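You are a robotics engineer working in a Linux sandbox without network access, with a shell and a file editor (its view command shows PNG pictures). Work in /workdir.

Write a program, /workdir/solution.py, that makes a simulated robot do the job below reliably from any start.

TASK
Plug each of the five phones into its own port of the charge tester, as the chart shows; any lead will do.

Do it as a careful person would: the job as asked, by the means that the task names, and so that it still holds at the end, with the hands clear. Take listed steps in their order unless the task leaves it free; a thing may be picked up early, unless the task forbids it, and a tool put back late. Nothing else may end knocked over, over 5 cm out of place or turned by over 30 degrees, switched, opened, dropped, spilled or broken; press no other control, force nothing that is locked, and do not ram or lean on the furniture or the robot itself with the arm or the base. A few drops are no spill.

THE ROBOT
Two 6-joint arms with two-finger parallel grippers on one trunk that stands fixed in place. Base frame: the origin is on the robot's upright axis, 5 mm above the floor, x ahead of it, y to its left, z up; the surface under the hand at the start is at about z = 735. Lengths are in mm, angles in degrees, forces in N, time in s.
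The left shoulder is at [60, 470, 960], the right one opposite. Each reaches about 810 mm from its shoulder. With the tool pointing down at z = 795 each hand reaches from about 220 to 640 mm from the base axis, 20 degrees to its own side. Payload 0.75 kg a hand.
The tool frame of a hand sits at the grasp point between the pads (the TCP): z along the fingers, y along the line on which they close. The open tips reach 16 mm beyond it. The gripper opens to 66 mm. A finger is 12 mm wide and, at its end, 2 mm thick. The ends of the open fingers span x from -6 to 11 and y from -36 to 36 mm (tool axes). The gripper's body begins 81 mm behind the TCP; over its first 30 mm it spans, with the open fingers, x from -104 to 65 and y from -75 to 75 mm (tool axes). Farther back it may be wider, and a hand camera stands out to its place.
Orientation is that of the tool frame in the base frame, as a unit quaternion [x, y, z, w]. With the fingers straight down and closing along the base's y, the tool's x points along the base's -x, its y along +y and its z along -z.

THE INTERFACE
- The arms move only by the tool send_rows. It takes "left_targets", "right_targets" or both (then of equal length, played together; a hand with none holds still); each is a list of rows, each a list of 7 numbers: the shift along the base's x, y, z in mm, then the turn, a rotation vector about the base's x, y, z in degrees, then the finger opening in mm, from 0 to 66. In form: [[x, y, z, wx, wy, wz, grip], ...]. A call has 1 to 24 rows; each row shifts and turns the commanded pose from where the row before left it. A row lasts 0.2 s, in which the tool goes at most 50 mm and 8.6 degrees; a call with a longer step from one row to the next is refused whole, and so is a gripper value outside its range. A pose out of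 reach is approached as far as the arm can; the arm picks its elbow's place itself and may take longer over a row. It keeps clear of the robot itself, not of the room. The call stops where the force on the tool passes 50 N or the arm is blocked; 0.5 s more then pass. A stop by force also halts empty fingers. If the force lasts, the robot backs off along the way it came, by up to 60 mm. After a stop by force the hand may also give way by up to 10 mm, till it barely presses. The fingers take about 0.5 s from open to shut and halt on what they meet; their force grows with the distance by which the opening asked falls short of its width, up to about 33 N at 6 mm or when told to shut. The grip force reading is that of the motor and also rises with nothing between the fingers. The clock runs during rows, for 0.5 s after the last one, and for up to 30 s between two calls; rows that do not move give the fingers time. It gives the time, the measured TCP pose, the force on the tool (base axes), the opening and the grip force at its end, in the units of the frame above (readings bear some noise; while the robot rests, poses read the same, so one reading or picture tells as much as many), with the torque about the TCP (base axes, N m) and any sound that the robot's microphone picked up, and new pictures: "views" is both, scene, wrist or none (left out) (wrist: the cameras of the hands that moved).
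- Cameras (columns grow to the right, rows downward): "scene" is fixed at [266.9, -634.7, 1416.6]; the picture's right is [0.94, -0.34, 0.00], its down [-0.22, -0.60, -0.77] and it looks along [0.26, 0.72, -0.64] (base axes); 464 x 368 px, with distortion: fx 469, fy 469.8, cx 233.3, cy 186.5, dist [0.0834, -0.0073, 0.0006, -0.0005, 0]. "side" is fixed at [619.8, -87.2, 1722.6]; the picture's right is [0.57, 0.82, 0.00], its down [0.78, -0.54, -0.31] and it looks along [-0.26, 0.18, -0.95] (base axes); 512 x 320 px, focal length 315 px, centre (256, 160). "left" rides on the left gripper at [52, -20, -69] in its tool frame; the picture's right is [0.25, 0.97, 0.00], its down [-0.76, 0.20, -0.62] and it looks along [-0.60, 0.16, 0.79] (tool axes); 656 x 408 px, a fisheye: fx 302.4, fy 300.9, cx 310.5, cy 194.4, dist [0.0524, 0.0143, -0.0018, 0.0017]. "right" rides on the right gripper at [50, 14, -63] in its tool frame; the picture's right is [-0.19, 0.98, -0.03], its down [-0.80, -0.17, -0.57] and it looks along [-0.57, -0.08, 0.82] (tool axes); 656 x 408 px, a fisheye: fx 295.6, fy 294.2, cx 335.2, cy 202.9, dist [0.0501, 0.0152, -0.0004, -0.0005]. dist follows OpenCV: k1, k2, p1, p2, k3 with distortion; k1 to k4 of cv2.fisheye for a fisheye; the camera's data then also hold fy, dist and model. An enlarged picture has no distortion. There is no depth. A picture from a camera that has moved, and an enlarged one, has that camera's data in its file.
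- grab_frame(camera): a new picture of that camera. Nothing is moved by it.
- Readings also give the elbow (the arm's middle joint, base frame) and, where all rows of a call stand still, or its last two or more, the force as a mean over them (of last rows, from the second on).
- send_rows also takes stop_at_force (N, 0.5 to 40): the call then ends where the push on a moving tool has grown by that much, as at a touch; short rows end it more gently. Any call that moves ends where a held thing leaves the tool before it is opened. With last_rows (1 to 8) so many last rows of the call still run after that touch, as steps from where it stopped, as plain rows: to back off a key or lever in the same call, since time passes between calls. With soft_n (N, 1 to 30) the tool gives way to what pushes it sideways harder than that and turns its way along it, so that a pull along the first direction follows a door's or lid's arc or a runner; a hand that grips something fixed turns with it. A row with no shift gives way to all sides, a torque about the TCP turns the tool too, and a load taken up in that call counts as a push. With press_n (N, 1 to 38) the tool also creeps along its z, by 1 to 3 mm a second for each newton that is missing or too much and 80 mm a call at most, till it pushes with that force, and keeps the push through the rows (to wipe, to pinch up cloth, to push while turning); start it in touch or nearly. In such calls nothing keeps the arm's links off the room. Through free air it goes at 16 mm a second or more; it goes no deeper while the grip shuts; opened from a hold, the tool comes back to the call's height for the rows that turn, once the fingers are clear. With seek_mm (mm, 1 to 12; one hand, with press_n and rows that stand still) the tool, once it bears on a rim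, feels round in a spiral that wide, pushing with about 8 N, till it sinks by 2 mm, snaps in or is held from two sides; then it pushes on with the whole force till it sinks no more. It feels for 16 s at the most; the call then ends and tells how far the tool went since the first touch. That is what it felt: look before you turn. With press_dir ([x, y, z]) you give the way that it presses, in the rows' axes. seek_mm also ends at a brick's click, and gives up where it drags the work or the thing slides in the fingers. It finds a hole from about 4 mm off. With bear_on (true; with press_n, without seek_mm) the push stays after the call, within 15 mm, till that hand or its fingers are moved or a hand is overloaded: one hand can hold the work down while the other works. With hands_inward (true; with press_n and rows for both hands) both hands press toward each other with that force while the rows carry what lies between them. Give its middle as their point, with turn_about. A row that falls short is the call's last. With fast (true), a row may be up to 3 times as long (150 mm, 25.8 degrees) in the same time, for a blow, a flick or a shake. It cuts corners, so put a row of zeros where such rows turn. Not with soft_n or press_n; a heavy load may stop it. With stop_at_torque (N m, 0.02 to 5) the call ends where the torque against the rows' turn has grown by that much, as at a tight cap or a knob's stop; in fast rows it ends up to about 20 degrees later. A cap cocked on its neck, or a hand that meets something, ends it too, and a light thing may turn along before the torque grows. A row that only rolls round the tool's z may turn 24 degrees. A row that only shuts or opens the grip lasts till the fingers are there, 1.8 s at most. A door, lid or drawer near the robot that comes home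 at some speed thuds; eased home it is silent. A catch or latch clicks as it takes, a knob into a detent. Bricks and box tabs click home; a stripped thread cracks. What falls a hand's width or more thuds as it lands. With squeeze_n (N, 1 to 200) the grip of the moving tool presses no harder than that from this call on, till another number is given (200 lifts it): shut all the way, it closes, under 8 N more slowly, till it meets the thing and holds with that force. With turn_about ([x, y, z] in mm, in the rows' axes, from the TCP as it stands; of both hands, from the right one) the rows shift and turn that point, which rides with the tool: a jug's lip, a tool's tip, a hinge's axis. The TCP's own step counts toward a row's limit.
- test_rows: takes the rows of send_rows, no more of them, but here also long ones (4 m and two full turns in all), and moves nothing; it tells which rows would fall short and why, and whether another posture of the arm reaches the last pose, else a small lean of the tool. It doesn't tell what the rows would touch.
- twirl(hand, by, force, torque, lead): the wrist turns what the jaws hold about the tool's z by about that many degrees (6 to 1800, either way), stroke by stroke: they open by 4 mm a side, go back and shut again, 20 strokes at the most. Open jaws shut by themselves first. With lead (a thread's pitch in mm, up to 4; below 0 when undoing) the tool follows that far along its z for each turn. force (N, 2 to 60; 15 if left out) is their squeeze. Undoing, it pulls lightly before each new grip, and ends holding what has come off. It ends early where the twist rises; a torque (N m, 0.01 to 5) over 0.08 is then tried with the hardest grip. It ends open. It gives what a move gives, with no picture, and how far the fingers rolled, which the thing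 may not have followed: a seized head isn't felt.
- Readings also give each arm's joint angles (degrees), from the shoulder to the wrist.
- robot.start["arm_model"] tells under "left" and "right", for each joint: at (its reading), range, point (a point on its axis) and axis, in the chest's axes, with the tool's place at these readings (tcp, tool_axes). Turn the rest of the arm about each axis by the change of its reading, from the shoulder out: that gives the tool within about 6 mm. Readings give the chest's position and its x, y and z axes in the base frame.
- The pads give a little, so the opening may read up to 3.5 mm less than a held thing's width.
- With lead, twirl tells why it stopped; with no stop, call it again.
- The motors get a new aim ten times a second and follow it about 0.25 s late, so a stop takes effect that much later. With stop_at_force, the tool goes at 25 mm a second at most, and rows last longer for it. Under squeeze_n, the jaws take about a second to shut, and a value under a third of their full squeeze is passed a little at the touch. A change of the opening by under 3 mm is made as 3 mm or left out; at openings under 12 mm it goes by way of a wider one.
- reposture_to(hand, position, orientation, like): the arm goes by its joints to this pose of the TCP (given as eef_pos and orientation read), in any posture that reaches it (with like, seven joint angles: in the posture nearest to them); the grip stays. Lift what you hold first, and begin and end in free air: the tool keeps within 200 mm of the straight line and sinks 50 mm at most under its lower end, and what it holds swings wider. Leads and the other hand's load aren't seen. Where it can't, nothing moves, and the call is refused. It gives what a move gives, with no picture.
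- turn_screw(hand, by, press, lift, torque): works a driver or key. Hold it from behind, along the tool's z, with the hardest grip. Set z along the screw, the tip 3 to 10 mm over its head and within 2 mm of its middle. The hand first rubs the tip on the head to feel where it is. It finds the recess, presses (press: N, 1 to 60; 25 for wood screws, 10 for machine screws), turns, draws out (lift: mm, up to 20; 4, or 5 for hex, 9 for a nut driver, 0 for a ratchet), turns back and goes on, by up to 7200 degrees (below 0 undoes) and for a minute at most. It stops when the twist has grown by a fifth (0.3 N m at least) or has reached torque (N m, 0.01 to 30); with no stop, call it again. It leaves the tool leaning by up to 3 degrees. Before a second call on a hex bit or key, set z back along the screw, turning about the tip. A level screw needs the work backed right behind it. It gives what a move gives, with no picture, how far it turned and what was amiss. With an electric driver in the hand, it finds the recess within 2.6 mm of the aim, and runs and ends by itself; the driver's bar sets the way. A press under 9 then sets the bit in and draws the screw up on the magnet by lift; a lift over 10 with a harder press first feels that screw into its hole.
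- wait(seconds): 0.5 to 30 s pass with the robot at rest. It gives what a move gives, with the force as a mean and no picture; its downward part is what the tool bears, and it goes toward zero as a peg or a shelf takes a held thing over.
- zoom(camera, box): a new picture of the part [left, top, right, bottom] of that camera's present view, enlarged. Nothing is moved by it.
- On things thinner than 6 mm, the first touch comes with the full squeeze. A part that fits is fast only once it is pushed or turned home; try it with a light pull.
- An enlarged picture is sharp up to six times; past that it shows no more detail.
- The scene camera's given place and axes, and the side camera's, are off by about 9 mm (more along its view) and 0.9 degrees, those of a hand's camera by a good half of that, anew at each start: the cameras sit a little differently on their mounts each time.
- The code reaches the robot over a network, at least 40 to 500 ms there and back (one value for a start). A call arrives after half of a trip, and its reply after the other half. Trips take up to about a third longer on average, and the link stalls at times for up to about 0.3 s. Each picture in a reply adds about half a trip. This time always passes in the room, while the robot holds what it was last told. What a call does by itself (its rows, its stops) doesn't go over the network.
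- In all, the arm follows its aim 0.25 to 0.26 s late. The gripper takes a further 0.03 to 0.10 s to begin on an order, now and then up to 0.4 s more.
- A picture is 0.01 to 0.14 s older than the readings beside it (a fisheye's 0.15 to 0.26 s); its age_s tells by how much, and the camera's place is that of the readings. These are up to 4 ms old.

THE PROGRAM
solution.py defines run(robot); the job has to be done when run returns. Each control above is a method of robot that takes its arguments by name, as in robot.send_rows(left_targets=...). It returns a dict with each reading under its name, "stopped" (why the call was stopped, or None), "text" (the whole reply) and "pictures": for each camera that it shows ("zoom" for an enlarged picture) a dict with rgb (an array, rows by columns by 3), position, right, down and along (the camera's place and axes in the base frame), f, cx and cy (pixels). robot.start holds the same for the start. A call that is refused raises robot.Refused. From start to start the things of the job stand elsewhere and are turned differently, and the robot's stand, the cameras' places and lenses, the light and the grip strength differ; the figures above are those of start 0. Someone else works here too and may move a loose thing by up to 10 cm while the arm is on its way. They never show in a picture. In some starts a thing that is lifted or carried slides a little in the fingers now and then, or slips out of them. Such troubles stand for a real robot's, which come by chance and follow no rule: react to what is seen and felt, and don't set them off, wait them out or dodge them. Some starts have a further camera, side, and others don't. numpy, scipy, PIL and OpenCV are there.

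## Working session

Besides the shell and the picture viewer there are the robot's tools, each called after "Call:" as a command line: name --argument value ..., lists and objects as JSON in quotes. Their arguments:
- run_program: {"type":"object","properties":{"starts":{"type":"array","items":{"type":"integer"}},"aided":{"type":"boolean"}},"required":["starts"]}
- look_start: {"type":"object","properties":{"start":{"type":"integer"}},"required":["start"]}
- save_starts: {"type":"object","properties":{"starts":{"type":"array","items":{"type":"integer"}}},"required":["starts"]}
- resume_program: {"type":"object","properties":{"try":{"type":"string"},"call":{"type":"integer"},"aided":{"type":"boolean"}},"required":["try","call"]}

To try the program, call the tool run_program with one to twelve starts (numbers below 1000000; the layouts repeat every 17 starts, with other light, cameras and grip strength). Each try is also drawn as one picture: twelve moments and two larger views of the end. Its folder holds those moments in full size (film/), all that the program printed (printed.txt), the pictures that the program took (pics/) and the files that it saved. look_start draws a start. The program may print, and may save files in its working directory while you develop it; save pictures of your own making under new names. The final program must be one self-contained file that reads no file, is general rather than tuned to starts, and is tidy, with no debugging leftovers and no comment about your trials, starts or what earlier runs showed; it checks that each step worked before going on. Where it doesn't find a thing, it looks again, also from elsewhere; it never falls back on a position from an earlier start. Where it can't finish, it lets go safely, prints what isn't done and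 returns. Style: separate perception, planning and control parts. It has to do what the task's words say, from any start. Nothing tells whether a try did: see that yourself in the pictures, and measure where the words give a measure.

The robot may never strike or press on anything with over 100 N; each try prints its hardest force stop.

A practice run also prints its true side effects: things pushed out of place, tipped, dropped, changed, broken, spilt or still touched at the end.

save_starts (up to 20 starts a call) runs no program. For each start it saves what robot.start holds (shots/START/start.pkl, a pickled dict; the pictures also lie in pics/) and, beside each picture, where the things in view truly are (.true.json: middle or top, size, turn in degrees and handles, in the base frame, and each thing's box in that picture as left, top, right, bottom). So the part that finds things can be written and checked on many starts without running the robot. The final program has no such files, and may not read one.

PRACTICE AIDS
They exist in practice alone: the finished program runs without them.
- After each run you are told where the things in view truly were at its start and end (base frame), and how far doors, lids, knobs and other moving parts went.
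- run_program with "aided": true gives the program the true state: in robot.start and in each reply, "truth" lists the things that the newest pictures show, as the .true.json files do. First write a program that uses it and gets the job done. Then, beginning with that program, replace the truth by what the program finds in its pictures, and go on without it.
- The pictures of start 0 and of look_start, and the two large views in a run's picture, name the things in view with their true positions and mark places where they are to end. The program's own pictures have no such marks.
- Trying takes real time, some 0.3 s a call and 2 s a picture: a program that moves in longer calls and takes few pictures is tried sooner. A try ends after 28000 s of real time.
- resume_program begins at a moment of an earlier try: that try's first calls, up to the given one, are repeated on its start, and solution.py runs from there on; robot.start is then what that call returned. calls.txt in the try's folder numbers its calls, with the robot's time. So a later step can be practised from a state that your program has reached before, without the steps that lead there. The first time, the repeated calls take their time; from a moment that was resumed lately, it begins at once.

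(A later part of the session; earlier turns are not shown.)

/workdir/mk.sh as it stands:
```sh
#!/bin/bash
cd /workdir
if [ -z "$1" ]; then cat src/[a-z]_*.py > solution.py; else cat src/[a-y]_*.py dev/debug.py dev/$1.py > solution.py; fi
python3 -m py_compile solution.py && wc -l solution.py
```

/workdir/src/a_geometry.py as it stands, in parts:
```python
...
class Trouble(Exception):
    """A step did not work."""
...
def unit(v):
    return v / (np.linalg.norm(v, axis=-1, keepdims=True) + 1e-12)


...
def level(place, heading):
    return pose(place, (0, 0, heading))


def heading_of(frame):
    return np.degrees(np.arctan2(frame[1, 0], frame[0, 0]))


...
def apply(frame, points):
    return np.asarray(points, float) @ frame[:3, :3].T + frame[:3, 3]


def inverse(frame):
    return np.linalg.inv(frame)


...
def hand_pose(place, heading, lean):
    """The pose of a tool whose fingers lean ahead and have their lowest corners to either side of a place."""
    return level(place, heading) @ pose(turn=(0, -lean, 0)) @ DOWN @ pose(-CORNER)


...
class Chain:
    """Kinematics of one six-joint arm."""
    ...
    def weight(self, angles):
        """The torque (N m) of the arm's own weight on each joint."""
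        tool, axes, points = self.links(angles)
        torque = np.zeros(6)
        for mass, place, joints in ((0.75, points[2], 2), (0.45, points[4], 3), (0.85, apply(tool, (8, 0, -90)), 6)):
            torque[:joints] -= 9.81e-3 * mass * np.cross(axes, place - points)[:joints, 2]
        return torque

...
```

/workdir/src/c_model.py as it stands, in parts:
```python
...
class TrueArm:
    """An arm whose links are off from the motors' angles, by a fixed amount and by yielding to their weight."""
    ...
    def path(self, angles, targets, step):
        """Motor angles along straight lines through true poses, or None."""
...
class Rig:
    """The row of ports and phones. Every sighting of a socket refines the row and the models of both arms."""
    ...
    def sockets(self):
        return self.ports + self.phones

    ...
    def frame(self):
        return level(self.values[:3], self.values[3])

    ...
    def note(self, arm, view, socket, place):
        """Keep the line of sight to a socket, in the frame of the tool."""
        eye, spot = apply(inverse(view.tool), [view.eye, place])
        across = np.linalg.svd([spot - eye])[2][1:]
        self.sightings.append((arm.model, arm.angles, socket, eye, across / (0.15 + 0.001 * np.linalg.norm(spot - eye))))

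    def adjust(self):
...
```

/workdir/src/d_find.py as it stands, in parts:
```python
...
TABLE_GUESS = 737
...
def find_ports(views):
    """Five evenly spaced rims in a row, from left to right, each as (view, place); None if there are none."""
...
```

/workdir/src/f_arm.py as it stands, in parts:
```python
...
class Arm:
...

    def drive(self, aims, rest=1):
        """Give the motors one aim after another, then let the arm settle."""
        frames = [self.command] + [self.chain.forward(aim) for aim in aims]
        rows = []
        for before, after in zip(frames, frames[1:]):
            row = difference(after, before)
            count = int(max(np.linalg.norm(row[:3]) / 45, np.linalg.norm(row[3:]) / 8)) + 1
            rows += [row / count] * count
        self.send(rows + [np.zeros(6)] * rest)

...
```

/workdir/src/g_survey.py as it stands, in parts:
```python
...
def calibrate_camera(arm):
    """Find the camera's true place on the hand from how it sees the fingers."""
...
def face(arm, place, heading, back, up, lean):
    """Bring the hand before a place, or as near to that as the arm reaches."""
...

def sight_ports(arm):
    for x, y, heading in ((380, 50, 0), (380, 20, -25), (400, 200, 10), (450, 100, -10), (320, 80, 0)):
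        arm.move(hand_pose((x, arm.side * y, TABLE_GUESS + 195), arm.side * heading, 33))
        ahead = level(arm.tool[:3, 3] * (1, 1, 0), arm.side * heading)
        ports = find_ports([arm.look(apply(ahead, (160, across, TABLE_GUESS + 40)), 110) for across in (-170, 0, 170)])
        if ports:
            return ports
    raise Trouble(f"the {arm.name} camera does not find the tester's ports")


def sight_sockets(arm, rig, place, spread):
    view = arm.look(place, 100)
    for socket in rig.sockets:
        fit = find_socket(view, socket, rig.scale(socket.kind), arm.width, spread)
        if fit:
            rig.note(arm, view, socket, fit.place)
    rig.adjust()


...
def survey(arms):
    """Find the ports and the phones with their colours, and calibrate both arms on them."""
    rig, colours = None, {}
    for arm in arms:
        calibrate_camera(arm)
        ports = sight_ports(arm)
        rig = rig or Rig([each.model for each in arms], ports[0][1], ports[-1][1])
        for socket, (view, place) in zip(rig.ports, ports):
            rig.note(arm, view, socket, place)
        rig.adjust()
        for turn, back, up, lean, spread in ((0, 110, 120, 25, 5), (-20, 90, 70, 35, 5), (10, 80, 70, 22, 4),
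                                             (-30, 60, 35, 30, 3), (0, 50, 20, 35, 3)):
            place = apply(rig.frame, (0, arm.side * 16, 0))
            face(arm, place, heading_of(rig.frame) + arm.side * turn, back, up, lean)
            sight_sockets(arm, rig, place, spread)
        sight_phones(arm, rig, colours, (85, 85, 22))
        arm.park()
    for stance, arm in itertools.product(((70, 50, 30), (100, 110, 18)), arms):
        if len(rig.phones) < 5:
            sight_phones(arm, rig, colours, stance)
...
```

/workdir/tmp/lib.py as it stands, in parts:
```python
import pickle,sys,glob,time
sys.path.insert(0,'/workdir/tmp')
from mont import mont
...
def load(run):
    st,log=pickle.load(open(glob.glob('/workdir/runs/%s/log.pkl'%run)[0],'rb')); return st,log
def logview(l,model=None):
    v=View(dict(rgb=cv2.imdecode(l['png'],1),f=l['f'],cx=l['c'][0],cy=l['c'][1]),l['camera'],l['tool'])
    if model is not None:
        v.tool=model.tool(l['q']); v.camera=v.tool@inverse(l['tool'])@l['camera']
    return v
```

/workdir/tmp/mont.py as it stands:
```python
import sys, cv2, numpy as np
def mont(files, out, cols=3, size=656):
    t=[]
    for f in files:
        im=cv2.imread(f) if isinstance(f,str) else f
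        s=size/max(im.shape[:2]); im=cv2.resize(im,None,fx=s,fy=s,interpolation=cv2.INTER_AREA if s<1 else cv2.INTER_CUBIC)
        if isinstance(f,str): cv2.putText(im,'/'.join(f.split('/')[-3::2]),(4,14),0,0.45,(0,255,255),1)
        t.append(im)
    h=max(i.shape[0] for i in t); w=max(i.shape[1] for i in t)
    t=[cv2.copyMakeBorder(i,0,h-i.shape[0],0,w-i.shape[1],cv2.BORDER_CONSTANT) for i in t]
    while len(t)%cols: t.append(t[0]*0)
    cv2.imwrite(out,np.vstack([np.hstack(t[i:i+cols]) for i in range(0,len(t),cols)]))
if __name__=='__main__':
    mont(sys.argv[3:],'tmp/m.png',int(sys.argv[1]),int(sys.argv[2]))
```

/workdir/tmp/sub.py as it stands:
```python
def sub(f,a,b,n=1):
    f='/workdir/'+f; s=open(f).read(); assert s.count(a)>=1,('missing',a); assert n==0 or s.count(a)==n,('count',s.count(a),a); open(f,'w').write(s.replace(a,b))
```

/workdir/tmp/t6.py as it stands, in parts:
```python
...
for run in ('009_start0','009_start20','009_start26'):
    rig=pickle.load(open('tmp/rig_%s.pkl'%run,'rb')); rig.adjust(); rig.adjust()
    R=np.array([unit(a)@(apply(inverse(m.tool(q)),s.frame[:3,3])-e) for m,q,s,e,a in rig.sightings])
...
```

Call:
run_program --starts '[39,42,45]' --aided true

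```text
start 39: the program ran to its end; ended at 130 s after 102 calls; force stops 0; side effects: none; picture: runs/011_start39/film.png
truly, at the start (base frame, mm): white charging lead middle [390.0, 348.0, 743.0]; wide lead plug middle [508.0, 273.0, 746.0], turned -131.0 degrees; slim lead plug middle [455.0, 245.0, 745.0], turned -137.0 degrees; blue charging lead middle [295.0, 141.0, 743.0]; wide lead plug middle [424.0, 140.0, 746.0], turned -117.0 degrees; slim lead plug middle [410.0, 74.0, 745.0], turned -81.0 degrees; black charging lead middle [435.0, 99.0, 744.0]; wide lead plug middle [564.0, 181.0, 746.0], turned -73.0 degrees; slim lead plug middle [547.0, 92.0, 745.0], turned -64.0 degrees; teal charging lead middle [301.0, -55.0, 743.0]; wide lead plug middle [395.0, -55.0, 746.0], turned -124.0 degrees; slim lead plug middle [447.0, -71.0, 745.0], turned -93.0 degrees; purple charging lead middle [328.0, -255.0, 743.0]; wide lead plug middle [453.0, -244.0, 746.0], turned -111.0 degrees; slim lead plug middle [449.0, -336.0, 745.0], turned -106.0 degrees; cased phone middle [620.0, 74.0, 781.0], turned -104.0 degrees
truly, at the end (base frame, mm): white charging lead middle [390.0, 348.0, 743.0]; wide lead plug middle [508.0, 273.0, 746.0], turned -131.0 degrees; slim lead plug middle [455.0, 245.0, 745.0], turned -137.0 degrees; blue charging lead middle [295.0, 141.0, 743.0]; wide lead plug middle [424.0, 140.0, 746.0], turned -117.0 degrees; slim lead plug middle [410.0, 74.0, 745.0], turned -81.0 degrees; black charging lead middle [435.0, 99.0, 744.0]; wide lead plug middle [564.0, 181.0, 746.0], turned -73.0 degrees; slim lead plug middle [547.0, 92.0, 745.0], turned -64.0 degrees; teal charging lead middle [301.0, -55.0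, 743.0]; wide lead plug middle [395.0, -55.0, 746.0], turned -124.0 degrees; slim lead plug middle [447.0, -71.0, 745.0], turned -93.0 degrees; purple charging lead middle [328.0, -255.0, 743.0]; wide lead plug middle [453.0, -244.0, 746.0], turned -111.0 degrees; slim lead plug middle [449.0, -336.0, 745.0], turned -106.0 degrees; screenless phone middle [374.0, -507.0, 758.0], turned -104.0 degrees

start 42: the program ran to its end; ended at 149 s after 102 calls; force stops 0; side effects: none; picture: runs/011_start42/film.png
truly, at the start (base frame, mm): white charging lead middle [345.0, 259.0, 750.0]; wide lead plug middle [423.0, 367.0, 752.0], turned -45.0 degrees; slim lead plug middle [452.0, 334.0, 751.0], turned -45.0 degrees; blue charging lead middle [329.0, 250.0, 752.0]; wide lead plug middle [458.0, 253.0, 752.0], turned -59.0 degrees; slim lead plug middle [441.0, 193.0, 751.0], turned -104.0 degrees; black charging lead middle [282.0, 98.0, 750.0]; wide lead plug middle [409.0, 165.0, 752.0], turned -67.0 degrees; slim lead plug middle [398.0, 119.0, 751.0], turned -67.0 degrees; teal charging lead middle [336.0, 31.0, 750.0]; wide lead plug middle [456.0, 89.0, 752.0], turned -74.0 degrees; slim lead plug middle [466.0, 46.0, 751.0], turned -74.0 degrees; purple charging lead middle [296.0, 22.0, 752.0]; wide lead plug middle [429.0, 58.0, 752.0], turned -82.0 degrees; slim lead plug middle [421.0, 3.0, 752.0], turned -92.0 degrees; cased phone middle [604.0, 4.0, 788.0], turned -82.0 degrees
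truly, at the end (base frame, mm): white charging lead middle [345.0, 259.0, 750.0]; wide lead plug middle [423.0, 367.0, 752.0], turned -45.0 degrees; slim lead plug middle [452.0, 334.0, 751.0], turned -45.0 degrees; blue charging lead middle [329.0, 250.0, 752.0]; wide lead plug middle [458.0, 253.0, 752.0], turned -59.0 degrees; slim lead plug middle [441.0, 193.0, 751.0], turned -104.0 degrees; black charging lead middle [282.0, 98.0, 750.0]; wide lead plug middle [409.0, 165.0, 752.0], turned -67.0 degrees; slim lead plug middle [398.0, 119.0, 751.0], turned -67.0 degrees; teal charging lead middle [336.0, 31.0, 750.0]; wide lead plug middle [456.0, 89.0, 752.0], turned -74.0 degrees; slim lead plug middle [466.0, 46.0, 751.0], turned -74.0 degrees; purple charging lead middle [296.0, 22.0, 752.0]; wide lead plug middle [429.0, 58.0, 752.0], turned -82.0 degrees; slim lead plug middle [421.0, 3.0, 752.0], turned -92.0 degrees; cased phone middle [544.0, 436.0, 788.0], turned -82.0 degrees

start 45: the program ran to its end; ended at 42 s after 31 calls; force stops 0; side effects: none; picture: runs/011_start45/film.png
truly, at the start (base frame, mm): white charging lead middle [443.0, 77.0, 746.0]; wide lead plug middle [542.0, 90.0, 747.0], turned -66.0 degrees; slim lead plug middle [572.0, 56.0, 747.0], turned -101.0 degrees; blue charging lead middle [362.0, 24.0, 745.0]; wide lead plug middle [468.0, -44.0, 747.0], turned -100.0 degrees; slim lead plug middle [459.0, -58.0, 746.0], turned -114.0 degrees; black charging lead middle [373.0, -105.0, 745.0]; wide lead plug middle [505.0, -112.0, 747.0], turned -103.0 degrees; slim lead plug middle [493.0, -155.0, 746.0], turned -103.0 degrees; teal charging lead middle [362.0, -224.0, 746.0]; wide lead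 plug middle [471.0, -173.0, 747.0], turned -61.0 degrees; slim lead plug middle [501.0, -233.0, 746.0], turned -85.0 degrees; purple charging lead middle [419.0, -290.0, 745.0]; wide lead plug middle [526.0, -360.0, 747.0], turned -142.0 degrees; slim lead plug middle [471.0, -410.0, 746.0], turned -177.0 degrees; cased phone middle [592.0, -422.0, 782.0], turned -102.0 degrees
truly, at the end (base frame, mm): white charging lead middle [443.0, 77.0, 746.0]; wide lead plug middle [542.0, 90.0, 747.0], turned -66.0 degrees; slim lead plug middle [572.0, 56.0, 747.0], turned -101.0 degrees; blue charging lead middle [362.0, 24.0, 745.0]; wide lead plug middle [468.0, -44.0, 747.0], turned -100.0 degrees; slim lead plug middle [459.0, -58.0, 746.0], turned -114.0 degrees; black charging lead middle [373.0, -105.0, 745.0]; wide lead plug middle [505.0, -112.0, 747.0], turned -103.0 degrees; slim lead plug middle [493.0, -155.0, 746.0], turned -103.0 degrees; teal charging lead middle [362.0, -224.0, 746.0]; wide lead plug middle [471.0, -173.0, 747.0], turned -61.0 degrees; slim lead plug middle [501.0, -233.0, 746.0], turned -85.0 degrees; purple charging lead middle [419.0, -290.0, 745.0]; wide lead plug middle [526.0, -360.0, 747.0], turned -142.0 degrees; slim lead plug middle [471.0, -410.0, 746.0], turned -177.0 degrees; cased phone middle [592.0, -422.0, 782.0], turned -102.0 degrees
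```

```bash
cd /workdir && cat runs/011_start*/printed.txt | cut -c1-260 | grep -v '^ *$'
```

```text
rig [ 508.83  -43.87  785.69  -14.41   32.15    5.94   -3.04   -0.02  219.95    0.     -0.03  139.77   -0.     -0.14  300.32    0.06    0.23 -136.8    -0.02    0.06 -216.6    -0.05] table 743.5 n 67 rms 0.35 max 1.58 [9, 11, 12, 11, 9, 3, 3, 3, 3, 3]
   [ 0.38  0.34 -0.13 -1.05  1.32 -1.7  -0.04 -0.05  0.98  0.69 -0.1  -0.19  0.53 -0.37 -0.27  0.01]
   [ 0.43 -0.07  0.17 -1.79  1.13  2.31  0.   -0.02 -0.07 -0.51 -0.21  0.14 -0.22 -0.1   0.03  0.02]
true table 741.0
chart [219, 300, -216, 139, -136] [ 0.4   0.56  0.63  0.07  0.62  0.33  0.27 -0.09 -0.05  0.06] [ 0.45  0.61  0.69  0.1   0.73  0.36  0.29 -0.07  0.07  0.13]
calls 102 real 100 cpu 9 sim 130
rig [ 502.46  129.4   789.5     8.13   33.41    6.61   -3.48    0.03  138.02   -0.02   -0.04  218.79    0.06    0.03  299.89   -0.02    0.12 -216.69   -0.03   -0.03 -136.11   -0.  ] table 745.7 n 63 rms 0.57 max 3.10 [8, 11, 12, 10, 7, 3, 3, 3, 3, 3]
   [-0.02  0.53  0.22 -0.14  1.78  3.34 -0.02 -0.11 -0.02 -0.2   0.46 -0.18 -0.09 -0.15 -0.06 -0.02]
   [ 1.19  0.04  0.47 -2.28 -0.64  0.85  0.01  0.03 -0.42 -0.3   0.01 -0.32 -0.08 -0.24  0.3   0.01]
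true table 748.0
chart [218, 299, -216, 138, -136] [ 0.52  0.6   0.75  0.14  0.72  0.37  0.37 -0.03  0.08  0.1 ] [ 0.63  0.68  0.83  0.16  0.82  0.42  0.43 -0.05  0.12  0.13]
calls 102 real 109 cpu 9 sim 149
Traceback (most recent call last):
  File "solution.py", line 940, in run
    try: body(SPY)
         ~~~~^^^^^
  File "solution.py", line 948, in body
    rig,colours=survey(arms)
                ~~~~~~^^^^^^
  File "solution.py", line 857, in survey
    ports = sight_ports(arm)
  File "solution.py", line 826, in sight_ports
    raise Trouble(f"the {arm.name} camera does not find the tester's ports")
<run_path>.Trouble: the left camera does not find the tester's ports
calls 31 real 34 cpu 5 sim 40
```

```bash
cd /workdir && cat >> tmp/lib.py <<'E'
class Fake:
    def __init__(s,st,log,h):
        s.name=h; s.side=1 if h=='left' else -1; s.chain=Chain(st['arm_model'][h],np.array([0,0,960.])); s.model=TrueArm(s.chain)
        s.L=[l for l in log if l['kind']=='view' and l['h']==h]; s.i=0; s.angles=s.L[0]['q']; s.mount=inverse(s.L[0]['tool'])@s.L[0]['camera']; s.width=66
    tool=property(lambda s:s.model.tool(s.angles))
    def move(s,*a,**k): pass
    park=grip=move
    def look(s,place,half):
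        l=s.L[s.i]; s.i+=1; s.angles=l['q']; s.width=l['width']; v=logview(l); v.tool=s.tool; v.camera=s.tool@s.mount; v.l=l; return v
def resid(rig): return np.array([ (lambda T,a:T[:3,:3]@a.T@a@(apply(inverse(T),s.frame[:3,3])-e))(m.tool(q),unit(a)) for m,q,s,e,a in rig.sightings])
E
cat > tmp/t7.py <<'E'
from lib import *
for run in ('011_start42','011_start39'):
    st,log=load(run); arms=[Fake(st,log,h) for h in ('left','right')]
    rig,col=survey(arms); R=resid(rig); last=None
    pickle.dump(rig,open('tmp/rig_%s.pkl'%run,'wb'))
    for k,g in itertools.groupby(zip(rig.sightings,R),lambda x:tuple(x[0][1])):
        g=list(g); m=g[0][0][0]
        if run[-2:]=='42': print(rig.models.index(m),np.array(k).round(0),m.chain.weight(np.array(k))[3:],[rig.sockets.index(x[0][2]) for x in g],g[0][1],g[-1][1])
E
python3 tmp/t7.py
```

```text
0 [ 63.  25.  82. -34.  62.  77.] [0.38 0.1  0.  ] [0, 1, 2, 3, 4] [0.11 0.11 0.2 ] [-0.06  0.09 -0.05]
0 [ 54.  19.  94. -26.  55.  71.] [ 0.26  0.11 -0.  ] [0, 1, 2, 3, 4] [ 0.22 -0.39  0.  ] [-0.01 -0.39  0.08]
0 [ 50.  16. 114. -47.  27.  72.] [ 0.21  0.14 -0.  ] [0, 1, 2, 3, 4] [-0.15  0.45 -0.09] [0.09 0.15 0.02]
0 [ 52.  30.  86. -25.  57.  78.] [ 0.24  0.07 -0.  ] [0, 1, 2, 3] [-0.11  0.13 -0.  ] [-0.04  0.21 -0.02]
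0 [ 42.  22. 109. -26.  20.  39.] [0.09 0.32 0.  ] [0, 1, 2] [-0.04 -0.07 -0.07] [-0.03 -0.27  0.1 ]
0 [ 52.  32.  97. -49.  39.  91.] [ 0.3  -0.01 -0.  ] [0, 1, 2] [ 0.02 -0.03  0.  ] [ 0.05 -0.18  0.03]
0 [ 40.   8. 117. -24.  41.  61.] [ 0.16  0.15 -0.  ] [5, 6] [ 0.04 -0.    0.04] [-0.   -0.01 -0.01]
0 [ 30.  -2. 129. -22.  35.  51.] [ 0.13  0.2  -0.  ] [7] [0.04 0.14 0.15] [0.04 0.14 0.15]
1 [ 64.  25.  82. -34.  61.  77.] [0.38 0.09 0.  ] [0, 1, 2, 3, 4] [-0.03 -0.29 -0.39] [0.01 0.37 0.21]
1 [ 63.  50.  38. -16.  74.  43.] [ 0.2   0.24 -0.  ] [0, 1, 2, 3, 4] [0.1  0.22 0.26] [0.29 0.25 0.31]
1 [ 61.  47.  57. -23.  49.  46.] [ 0.23  0.33 -0.  ] [1, 2, 3, 4] [0.1  0.06 0.19] [0.15 0.01 0.22]
1 [ 61.  42.  49. -11.  70.  36.] [ 0.12  0.23 -0.  ] [1, 2, 3, 4] [-0.99 -2.09 -2.41] [-1.44 -1.43 -1.73]
1 [ 56.  56.  47. -12.  48.  25.] [ 0.12  0.38 -0.  ] [1, 2, 3] [ 0.08 -0.06  0.02] [ 0.12 -0.11  0.11]
1 [ 60.  63.  35. -24.  56.  48.] [ 0.28  0.32 -0.  ] [2, 3] [-0.19  0.16 -0.21] [-0.1   0.05 -0.18]
1 [ 54.  41.  62. -17.  63.  53.] [ 0.18  0.17 -0.  ] [8, 9] [ 0.41 -0.11  0.53] [0.23 0.12 0.26]
0 [ 29.  13. 110.  -5.  44.  17.] [0.03 0.15 0.  ] [5] [ 0.03 -0.1   0.02] [ 0.03 -0.1   0.02]
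0 [ 42.  24. 110. -44.  39.  94.] [ 0.25 -0.02 -0.  ] [5] [-0.05  0.08 -0.  ] [-0.05  0.08 -0.  ]
0 [ 18.   7. 119.  -1.  40.   3.] [0.01 0.15 0.  ] [6] [0.06 0.21 0.04] [0.06 0.21 0.04]
0 [ 32.  16. 124. -50.  30.  94.] [ 0.2  -0.02 -0.  ] [6] [-0.04 -0.15 -0.18] [-0.04 -0.15 -0.18]
0 [  4.   3. 125.   3.  38. -13.] [-0.01  0.15  0.  ] [7] [-0.16 -0.01 -0.13] [-0.16 -0.01 -0.13]
0 [ 20.  11. 133. -59.  22.  93.] [ 0.15 -0.02 -0.  ] [7] [ 0.1  -0.07  0.07] [ 0.1  -0.07  0.07]
1 [40. 39. 68. -1. 61. 14.] [ 0.    0.12 -0.  ] [8] [-0.09  0.23 -0.01] [-0.09  0.23 -0.01]
1 [ 49.  45.  71. -31.  52.  75.] [ 0.29  0.11 -0.  ] [8] [-0.13 -0.13 -0.17] [-0.13 -0.13 -0.17]
1 [47. 51. 46. -3. 72. 20.] [ 0.02  0.12 -0.  ] [9] [0.05 0.16 0.09] [0.05 0.16 0.09]
1 [ 55.  59.  43. -27.  67.  72.] [ 0.32  0.12 -0.  ] [9] [-0.2  -0.23 -0.26] [-0.2  -0.23 -0.26]
```

```bash
cd /workdir && python3 - <<'E'
import sys; sys.path.insert(0,'/workdir/tmp')
from sub import sub
sub('src/f_arm.py','def drive(self, aims, rest=1):','def drive(self, aims, rest=3):')
s=open('src/g_survey.py').read()
a=s.index('def sight_ports'); b=s.index('def sight_sockets')
s=s[:a]+'''def seek_tester(arms):
    """A first guess of the rig, from wherever one of the hands sees its ports."""
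    for (x, y, heading), arm in itertools.product(((370, 70, 0), (390, 210, 10), (440, 80, -15), (310, 60, 0)), arms):
        arm.move(hand_pose((x, arm.side * y, TABLE_GUESS + 195), arm.side * heading, 38))
        ahead = level(arm.tool[:3, 3] * (1, 1, 0), arm.side * heading)
        ports = find_ports([arm.look(apply(ahead, (170, across, TABLE_GUESS + 40)), 110) for across in (-150, 0, 150)])
        arm.park()
        if ports:
            return Rig([each.model for each in arms], ports[0][1], ports[-1][1])
    raise Trouble("the tester's ports are nowhere to be seen")


def sight_ports(arm, rig):
    """Show an arm that is not yet calibrated all five ports, so that it cannot take one for another."""
    for stance in ((130, 140, 30), (170, 150, 38), (110, 100, 33)):
        face(arm, rig.frame[:3, 3], heading_of(rig.frame), *stance)
        ports = find_ports([arm.look(rig.frame[:3, 3], 120)])
        if ports:
            for socket, (view, place) in zip(rig.ports, ports):
                rig.note(arm, view, socket, place)
            return rig.adjust()
    raise Trouble(f"the {arm.name} camera does not find the tester's ports")


'''+s[b:]
open('src/g_survey.py','w').write(s)
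sub('src/g_survey.py','''    rig, colours = None, {}
    for arm in arms:
        calibrate_camera(arm)
        ports = sight_ports(arm)
        rig = rig or Rig([each.model for each in arms], ports[0][1], ports[-1][1])
        for socket, (view, place) in zip(rig.ports, ports):
            rig.note(arm, view, socket, place)
        rig.adjust()
        for turn, back, up, lean, spread in ((0, 110, 120, 25, 5), (-20, 90, 70, 35, 5), (10, 80, 70, 22, 4),
                                             (-30, 60, 35, 30, 3), (0, 50, 20, 35, 3)):''','''    rig, colours = seek_tester(arms), {}
    for arm in arms:
        calibrate_camera(arm)
        sight_ports(arm, rig)
        for turn, back, up, lean, spread in ((-20, 100, 90, 35, 6), (10, 80, 70, 22, 5), (-30, 60, 35, 30, 4),
                                             (0, 50, 20, 35, 3)):''')
E
./mk.sh e10
```

```text
969 solution.py
```

Call:
run_program --starts '[45,35,36,38,40,41]' --aided true

```text
start 45: the program ran to its end; ended at 58 s after 31 calls; force stops 0; side effects: none; picture: runs/012_start45/film.png
truly, at the start (base frame, mm): white charging lead middle [443.0, 77.0, 746.0]; wide lead plug middle [542.0, 90.0, 747.0], turned -66.0 degrees; slim lead plug middle [572.0, 56.0, 747.0], turned -101.0 degrees; blue charging lead middle [362.0, 24.0, 745.0]; wide lead plug middle [468.0, -44.0, 747.0], turned -100.0 degrees; slim lead plug middle [459.0, -58.0, 746.0], turned -114.0 degrees; black charging lead middle [373.0, -105.0, 745.0]; wide lead plug middle [505.0, -112.0, 747.0], turned -103.0 degrees; slim lead plug middle [493.0, -155.0, 746.0], turned -103.0 degrees; teal charging lead middle [362.0, -224.0, 746.0]; wide lead plug middle [471.0, -173.0, 747.0],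 turned -61.0 degrees; slim lead plug middle [501.0, -233.0, 746.0], turned -85.0 degrees; purple charging lead middle [419.0, -290.0, 745.0]; wide lead plug middle [526.0, -360.0, 747.0], turned -142.0 degrees; slim lead plug middle [471.0, -410.0, 746.0], turned -177.0 degrees; cased phone middle [592.0, -422.0, 782.0], turned -102.0 degrees
truly, at the end (base frame, mm): white charging lead middle [443.0, 77.0, 746.0]; wide lead plug middle [542.0, 90.0, 747.0], turned -66.0 degrees; slim lead plug middle [572.0, 56.0, 747.0], turned -101.0 degrees; blue charging lead middle [362.0, 24.0, 745.0]; wide lead plug middle [468.0, -44.0, 747.0], turned -100.0 degrees; slim lead plug middle [459.0, -58.0, 746.0], turned -114.0 degrees; black charging lead middle [373.0, -105.0, 745.0]; wide lead plug middle [505.0, -112.0, 747.0], turned -103.0 degrees; slim lead plug middle [493.0, -155.0, 746.0], turned -103.0 degrees; teal charging lead middle [362.0, -224.0, 746.0]; wide lead plug middle [471.0, -173.0, 747.0], turned -61.0 degrees; slim lead plug middle [501.0, -233.0, 746.0], turned -85.0 degrees; purple charging lead middle [419.0, -290.0, 745.0]; wide lead plug middle [526.0, -360.0, 747.0], turned -142.0 degrees; slim lead plug middle [471.0, -410.0, 746.0], turned -177.0 degrees; cased phone middle [664.0, -74.0, 782.0], turned -102.0 degrees

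start 35: the program ran to its end; ended at 150 s after 100 calls; force stops 0; side effects: none; picture: runs/012_start35/film.png
truly, at the start (base frame, mm): white charging lead middle [283.0, 240.0, 745.0]; wide lead plug middle [398.0, 160.0, 747.0], turned -102.0 degrees; slim lead plug middle [330.0, 178.0, 745.0], turned -56.0 degrees; blue charging lead middle [365.0, 111.0, 743.0]; wide lead plug middle [504.0, 149.0, 746.0], turned -87.0 degrees; slim lead plug middle [481.0, 84.0, 745.0], turned -72.0 degrees; black charging lead middle [351.0, -79.0, 745.0]; wide lead plug middle [427.0, 22.0, 746.0], turned -62.0 degrees; slim lead plug middle [488.0, -53.0, 745.0], turned -99.0 degrees; teal charging lead middle [344.0, -146.0, 743.0]; wide lead plug middle [462.0, -86.0, 746.0], turned -73.0 degrees; slim lead plug middle [473.0, -129.0, 745.0], turned -73.0 degrees; purple charging lead middle [368.0, -258.0, 743.0]; wide lead plug middle [475.0, -204.0, 746.0], turned -34.0 degrees; slim lead plug middle [500.0, -249.0, 745.0], turned -78.0 degrees; cased phone middle [588.0, 153.0, 782.0], turned -90.0 degrees
truly, at the end (base frame, mm): white charging lead middle [283.0, 240.0, 745.0]; wide lead plug middle [398.0, 160.0, 747.0], turned -102.0 degrees; slim lead plug middle [330.0, 178.0, 745.0], turned -56.0 degrees; blue charging lead middle [365.0, 111.0, 743.0]; wide lead plug middle [504.0, 149.0, 746.0], turned -87.0 degrees; slim lead plug middle [481.0, 84.0, 745.0], turned -72.0 degrees; black charging lead middle [351.0, -79.0, 745.0]; wide lead plug middle [427.0, 22.0, 746.0], turned -62.0 degrees; slim lead plug middle [488.0, -53.0, 745.0], turned -99.0 degrees; teal charging lead middle [344.0, -146.0, 743.0]; wide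 lead plug middle [462.0, -86.0, 746.0], turned -73.0 degrees; slim lead plug middle [473.0, -129.0, 745.0], turned -73.0 degrees; purple charging lead middle [368.0, -258.0, 743.0]; wide lead plug middle [475.0, -204.0, 746.0], turned -34.0 degrees; slim lead plug middle [500.0, -249.0, 745.0], turned -78.0 degrees; screenless phone middle [529.0, -490.0, 759.0], turned -108.0 degrees

start 36: the program ran to its end; ended at 176 s after 100 calls; force stops 0; side effects: none; picture: runs/012_start36/film.png
truly, at the start (base frame, mm): white charging lead middle [314.0, 277.0, 753.0]; wide lead plug middle [473.0, 311.0, 753.0], turned -62.0 degrees; slim lead plug middle [361.0, 269.0, 753.0], turned -41.0 degrees; blue charging lead middle [338.0, 200.0, 752.0]; wide lead plug middle [463.0, 209.0, 753.0], turned -71.0 degrees; slim lead plug middle [461.0, 147.0, 753.0], turned -120.0 degrees; black charging lead middle [294.0, 34.0, 752.0]; wide lead plug middle [403.0, 110.0, 753.0], turned -65.0 degrees; slim lead plug middle [419.0, 70.0, 753.0], turned -70.0 degrees; teal charging lead middle [297.0, 43.0, 752.0]; wide lead plug middle [423.0, 1.0, 753.0], turned -114.0 degrees; slim lead plug middle [400.0, -37.0, 753.0], turned -114.0 degrees; purple charging lead middle [341.0, -71.0, 751.0]; wide lead plug middle [479.0, -90.0, 753.0], turned -110.0 degrees; slim lead plug middle [411.0, -190.0, 753.0], turned -151.0 degrees; cased phone middle [593.0, 325.0, 789.0], turned -94.0 degrees
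truly, at the end (base frame, mm): white charging lead middle [314.0, 277.0, 753.0]; wide lead plug middle [473.0, 311.0, 753.0], turned -62.0 degrees; slim lead plug middle [361.0, 269.0, 753.0], turned -41.0 degrees; blue charging lead middle [338.0, 200.0, 752.0]; wide lead plug middle [463.0, 209.0, 753.0], turned -71.0 degrees; slim lead plug middle [461.0, 147.0, 753.0], turned -120.0 degrees; black charging lead middle [294.0, 34.0, 752.0]; wide lead plug middle [403.0, 110.0, 753.0], turned -65.0 degrees; slim lead plug middle [419.0, 70.0, 753.0], turned -70.0 degrees; teal charging lead middle [297.0, 43.0, 752.0]; wide lead plug middle [423.0, 1.0, 753.0], turned -114.0 degrees; slim lead plug middle [400.0, -37.0, 753.0], turned -114.0 degrees; purple charging lead middle [341.0, -71.0, 751.0]; wide lead plug middle [479.0, -90.0, 753.0], turned -110.0 degrees; slim lead plug middle [411.0, -190.0, 753.0], turned -151.0 degrees; screenless phone middle [476.0, -421.0, 765.0], turned -113.0 degrees

start 38: the program ran to its end; ended at 155 s after 100 calls; force stops 0; side effects: none; picture: runs/012_start38/film.png
truly, at the start (base frame, mm): white charging lead middle [345.0, 207.0, 744.0]; wide lead plug middle [485.0, 210.0, 746.0], turned -82.0 degrees; slim lead plug middle [459.0, 220.0, 745.0], turned -86.0 degrees; blue charging lead middle [276.0, 96.0, 743.0]; wide lead plug middle [362.0, 161.0, 746.0], turned -82.0 degrees; slim lead plug middle [396.0, 172.0, 745.0], turned -36.0 degrees; black charging lead middle [313.0, -8.0, 747.0]; wide lead plug middle [443.0, 24.0, 746.0], turned -67.0 degrees; slim lead plug middle [428.0, 36.0, 745.0], turned -67.0 degrees; teal charging lead middle [319.0, -29.0, 744.0];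 wide lead plug middle [450.0, -10.0, 746.0], turned -90.0 degrees; slim lead plug middle [448.0, -54.0, 745.0], turned -90.0 degrees; purple charging lead middle [295.0, -135.0, 743.0]; wide lead plug middle [436.0, -107.0, 746.0], turned -77.0 degrees; slim lead plug middle [409.0, -181.0, 745.0], turned -86.0 degrees; cased phone middle [572.0, 242.0, 782.0], turned -90.0 degrees
truly, at the end (base frame, mm): white charging lead middle [345.0, 207.0, 744.0]; wide lead plug middle [485.0, 210.0, 746.0], turned -82.0 degrees; slim lead plug middle [459.0, 220.0, 745.0], turned -86.0 degrees; blue charging lead middle [276.0, 96.0, 743.0]; wide lead plug middle [362.0, 161.0, 746.0], turned -82.0 degrees; slim lead plug middle [396.0, 172.0, 745.0], turned -36.0 degrees; black charging lead middle [313.0, -8.0, 747.0]; wide lead plug middle [443.0, 24.0, 746.0], turned -67.0 degrees; slim lead plug middle [428.0, 36.0, 745.0], turned -67.0 degrees; teal charging lead middle [319.0, -29.0, 744.0]; wide lead plug middle [450.0, -10.0, 746.0], turned -90.0 degrees; slim lead plug middle [448.0, -54.0, 745.0], turned -90.0 degrees; purple charging lead middle [295.0, -135.0, 743.0]; wide lead plug middle [436.0, -107.0, 746.0], turned -77.0 degrees; slim lead plug middle [409.0, -181.0, 745.0], turned -86.0 degrees; screenless phone middle [524.0, -408.0, 759.0], turned -119.0 degrees

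start 40: the program ran to its end; ended at 162 s after 100 calls; force stops 0; side effects: none; picture: runs/012_start40/film.png
truly, at the start (base frame, mm): white charging lead middle [354.0, 203.0, 737.0]; wide lead plug middle [453.0, 292.0, 740.0], turned -108.0 degrees; slim lead plug middle [497.0, 140.0, 739.0], turned -84.0 degrees; blue charging lead middle [351.0, 97.0, 738.0]; wide lead plug middle [486.0, 116.0, 740.0], turned -79.0 degrees; slim lead plug middle [462.0, 66.0, 739.0], turned -129.0 degrees; black charging lead middle [289.0, 66.0, 738.0]; wide lead plug middle [422.0, 14.0, 740.0], turned -113.0 degrees; slim lead plug middle [358.0, -36.0, 739.0], turned -117.0 degrees; teal charging lead middle [377.0, -106.0, 738.0]; wide lead plug middle [490.0, -20.0, 740.0], turned -59.0 degrees; slim lead plug middle [487.0, -115.0, 739.0], turned -117.0 degrees; purple charging lead middle [369.0, -324.0, 737.0]; wide lead plug middle [473.0, -237.0, 740.0], turned -50.0 degrees; slim lead plug middle [506.0, -360.0, 739.0], turned -105.0 degrees; cased phone middle [603.0, -177.0, 776.0], turned -86.0 degrees
truly, at the end (base frame, mm): white charging lead middle [354.0, 203.0, 737.0]; wide lead plug middle [453.0, 292.0, 740.0], turned -108.0 degrees; slim lead plug middle [497.0, 140.0, 739.0], turned -84.0 degrees; blue charging lead middle [351.0, 97.0, 738.0]; wide lead plug middle [486.0, 116.0, 740.0], turned -79.0 degrees; slim lead plug middle [462.0, 66.0, 739.0], turned -129.0 degrees; black charging lead middle [289.0, 66.0, 738.0]; wide lead plug middle [422.0, 14.0, 740.0], turned -113.0 degrees; slim lead plug middle [358.0, -36.0, 739.0], turned -117.0 degrees; teal charging lead middle [377.0, -106.0, 738.0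]; wide lead plug middle [490.0, -20.0, 740.0], turned -59.0 degrees; slim lead plug middle [487.0, -115.0, 739.0], turned -117.0 degrees; purple charging lead middle [369.0, -324.0, 737.0]; wide lead plug middle [473.0, -237.0, 740.0], turned -50.0 degrees; slim lead plug middle [506.0, -360.0, 739.0], turned -105.0 degrees; rear shell middle [484.0, 529.0, 738.0], turned -85.0 degrees

start 41: the program ran to its end; ended at 171 s after 100 calls; force stops 0; side effects: none; picture: runs/012_start41/film.png
truly, at the start (base frame, mm): white charging lead middle [344.0, 314.0, 747.0]; wide lead plug middle [429.0, 361.0, 747.0], turned -35.0 degrees; slim lead plug middle [464.0, 367.0, 748.0], turned -55.0 degrees; blue charging lead middle [334.0, 163.0, 745.0]; wide lead plug middle [410.0, 257.0, 747.0], turned -47.0 degrees; slim lead plug middle [470.0, 200.0, 747.0], turned -98.0 degrees; black charging lead middle [343.0, 68.0, 746.0]; wide lead plug middle [433.0, 135.0, 747.0], turned -104.0 degrees; slim lead plug middle [476.0, 97.0, 747.0], turned -86.0 degrees; teal charging lead middle [349.0, 25.0, 745.0]; wide lead plug middle [473.0, 77.0, 747.0], turned -91.0 degrees; slim lead plug middle [480.0, 6.0, 747.0], turned -91.0 degrees; purple charging lead middle [383.0, -36.0, 746.0]; wide lead plug middle [515.0, -45.0, 747.0], turned -97.0 degrees; slim lead plug middle [505.0, -18.0, 747.0], turned -98.0 degrees; cased phone middle [604.0, -25.0, 783.0], turned -88.0 degrees
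truly, at the end (base frame, mm): white charging lead middle [344.0, 314.0, 747.0]; wide lead plug middle [429.0, 361.0, 747.0], turned -35.0 degrees; slim lead plug middle [464.0, 367.0, 748.0], turned -55.0 degrees; blue charging lead middle [334.0, 163.0, 745.0]; wide lead plug middle [410.0, 257.0, 747.0], turned -47.0 degrees; slim lead plug middle [470.0, 200.0, 747.0], turned -98.0 degrees; black charging lead middle [343.0, 68.0, 746.0]; wide lead plug middle [433.0, 135.0, 747.0], turned -104.0 degrees; slim lead plug middle [476.0, 97.0, 747.0], turned -86.0 degrees; teal charging lead middle [349.0, 25.0, 745.0]; wide lead plug middle [473.0, 77.0, 747.0], turned -91.0 degrees; slim lead plug middle [480.0, 6.0, 747.0], turned -91.0 degrees; purple charging lead middle [383.0, -36.0, 746.0]; wide lead plug middle [515.0, -45.0, 747.0], turned -97.0 degrees; slim lead plug middle [505.0, -18.0, 747.0], turned -98.0 degrees; screenless phone middle [518.0, -357.0, 760.0], turned -110.0 degrees
```

```bash
cd /workdir && cat runs/012_start*/printed.txt | cut -c1-260 | grep -v '^ *$' | grep -v '^   \[' | sed -E 's/(rig \[.{50}).*\] table/\1 table/; s/(chart \[[^]]*\]).*/\1/'
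```

```text
rig [ 513.92  -66.94  782.18    0.18   32.56    4.25    table 739.4 n 56 rms 0.08 max 0.22 [7, 9, 10, 8, 7, 3, 3, 3, 3, 3]
true table 741.0
chart [219, 300, -216, 137, -135]
calls 100 real 110 cpu 9 sim 150
rig [ 497.32   40.18  790.56   -2.46   32.76    4.19    table 747.6 n 57 rms 0.08 max 0.18 [7, 9, 10, 9, 7, 3, 3, 3, 3, 3]
true table 749.0
chart [218, 300, -217, 137, -135]
calls 100 real 121 cpu 9 sim 176
rig [ 494.76   22.63  787.21   -0.32   32.18    3.56    table 745.0 n 56 rms 0.09 max 0.43 [7, 9, 10, 8, 7, 3, 3, 3, 3, 3]
true table 741.0
chart [219, 301, -217, 136, -135]
calls 100 real 114 cpu 9 sim 155
rig [ 521.32  -44.32  775.3     4.8    31.75    1.03    table 733.6 n 56 rms 0.08 max 0.21 [7, 8, 10, 9, 7, 3, 3, 3, 3, 3]
true table 735.0
chart [218, 301, -217, 136, -135]
calls 100 real 115 cpu 9 sim 162
rig [ 524.99  108.89  784.98    2.16   32.37    4.47    table 742.5 n 59 rms 0.08 max 0.29 [8, 10, 10, 9, 7, 3, 3, 3, 3, 3]
true table 743.0
chart [219, 299, -217, 138, -136]
calls 100 real 118 cpu 9 sim 170
Traceback (most recent call last):
  File "solution.py", line 950, in run
    try: body(SPY)
         ~~~~^^^^^
  File "solution.py", line 958, in body
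    rig,colours=survey(arms)
                ~~~~~~^^^^^^
  File "solution.py", line 875, in survey
    face(arm, place, heading_of(rig.frame) + arm.side * turn, back, up, lean)
    ~~~~^^^^^^^^^^^^^^^^^^^^^^^^^^^^^^^^^^^^^^^^^^^^^^^^^^^^^^^^^^^^^^^^^^^^^
  File "solution.py", line 816, in face
    raise Trouble(f"the {arm.name} arm gets no view of {np.round(place)}")
<run_path>.Trouble: the left arm gets no view of [ 575. -185.  779.]
calls 31 real 43 cpu 4 sim 57
```

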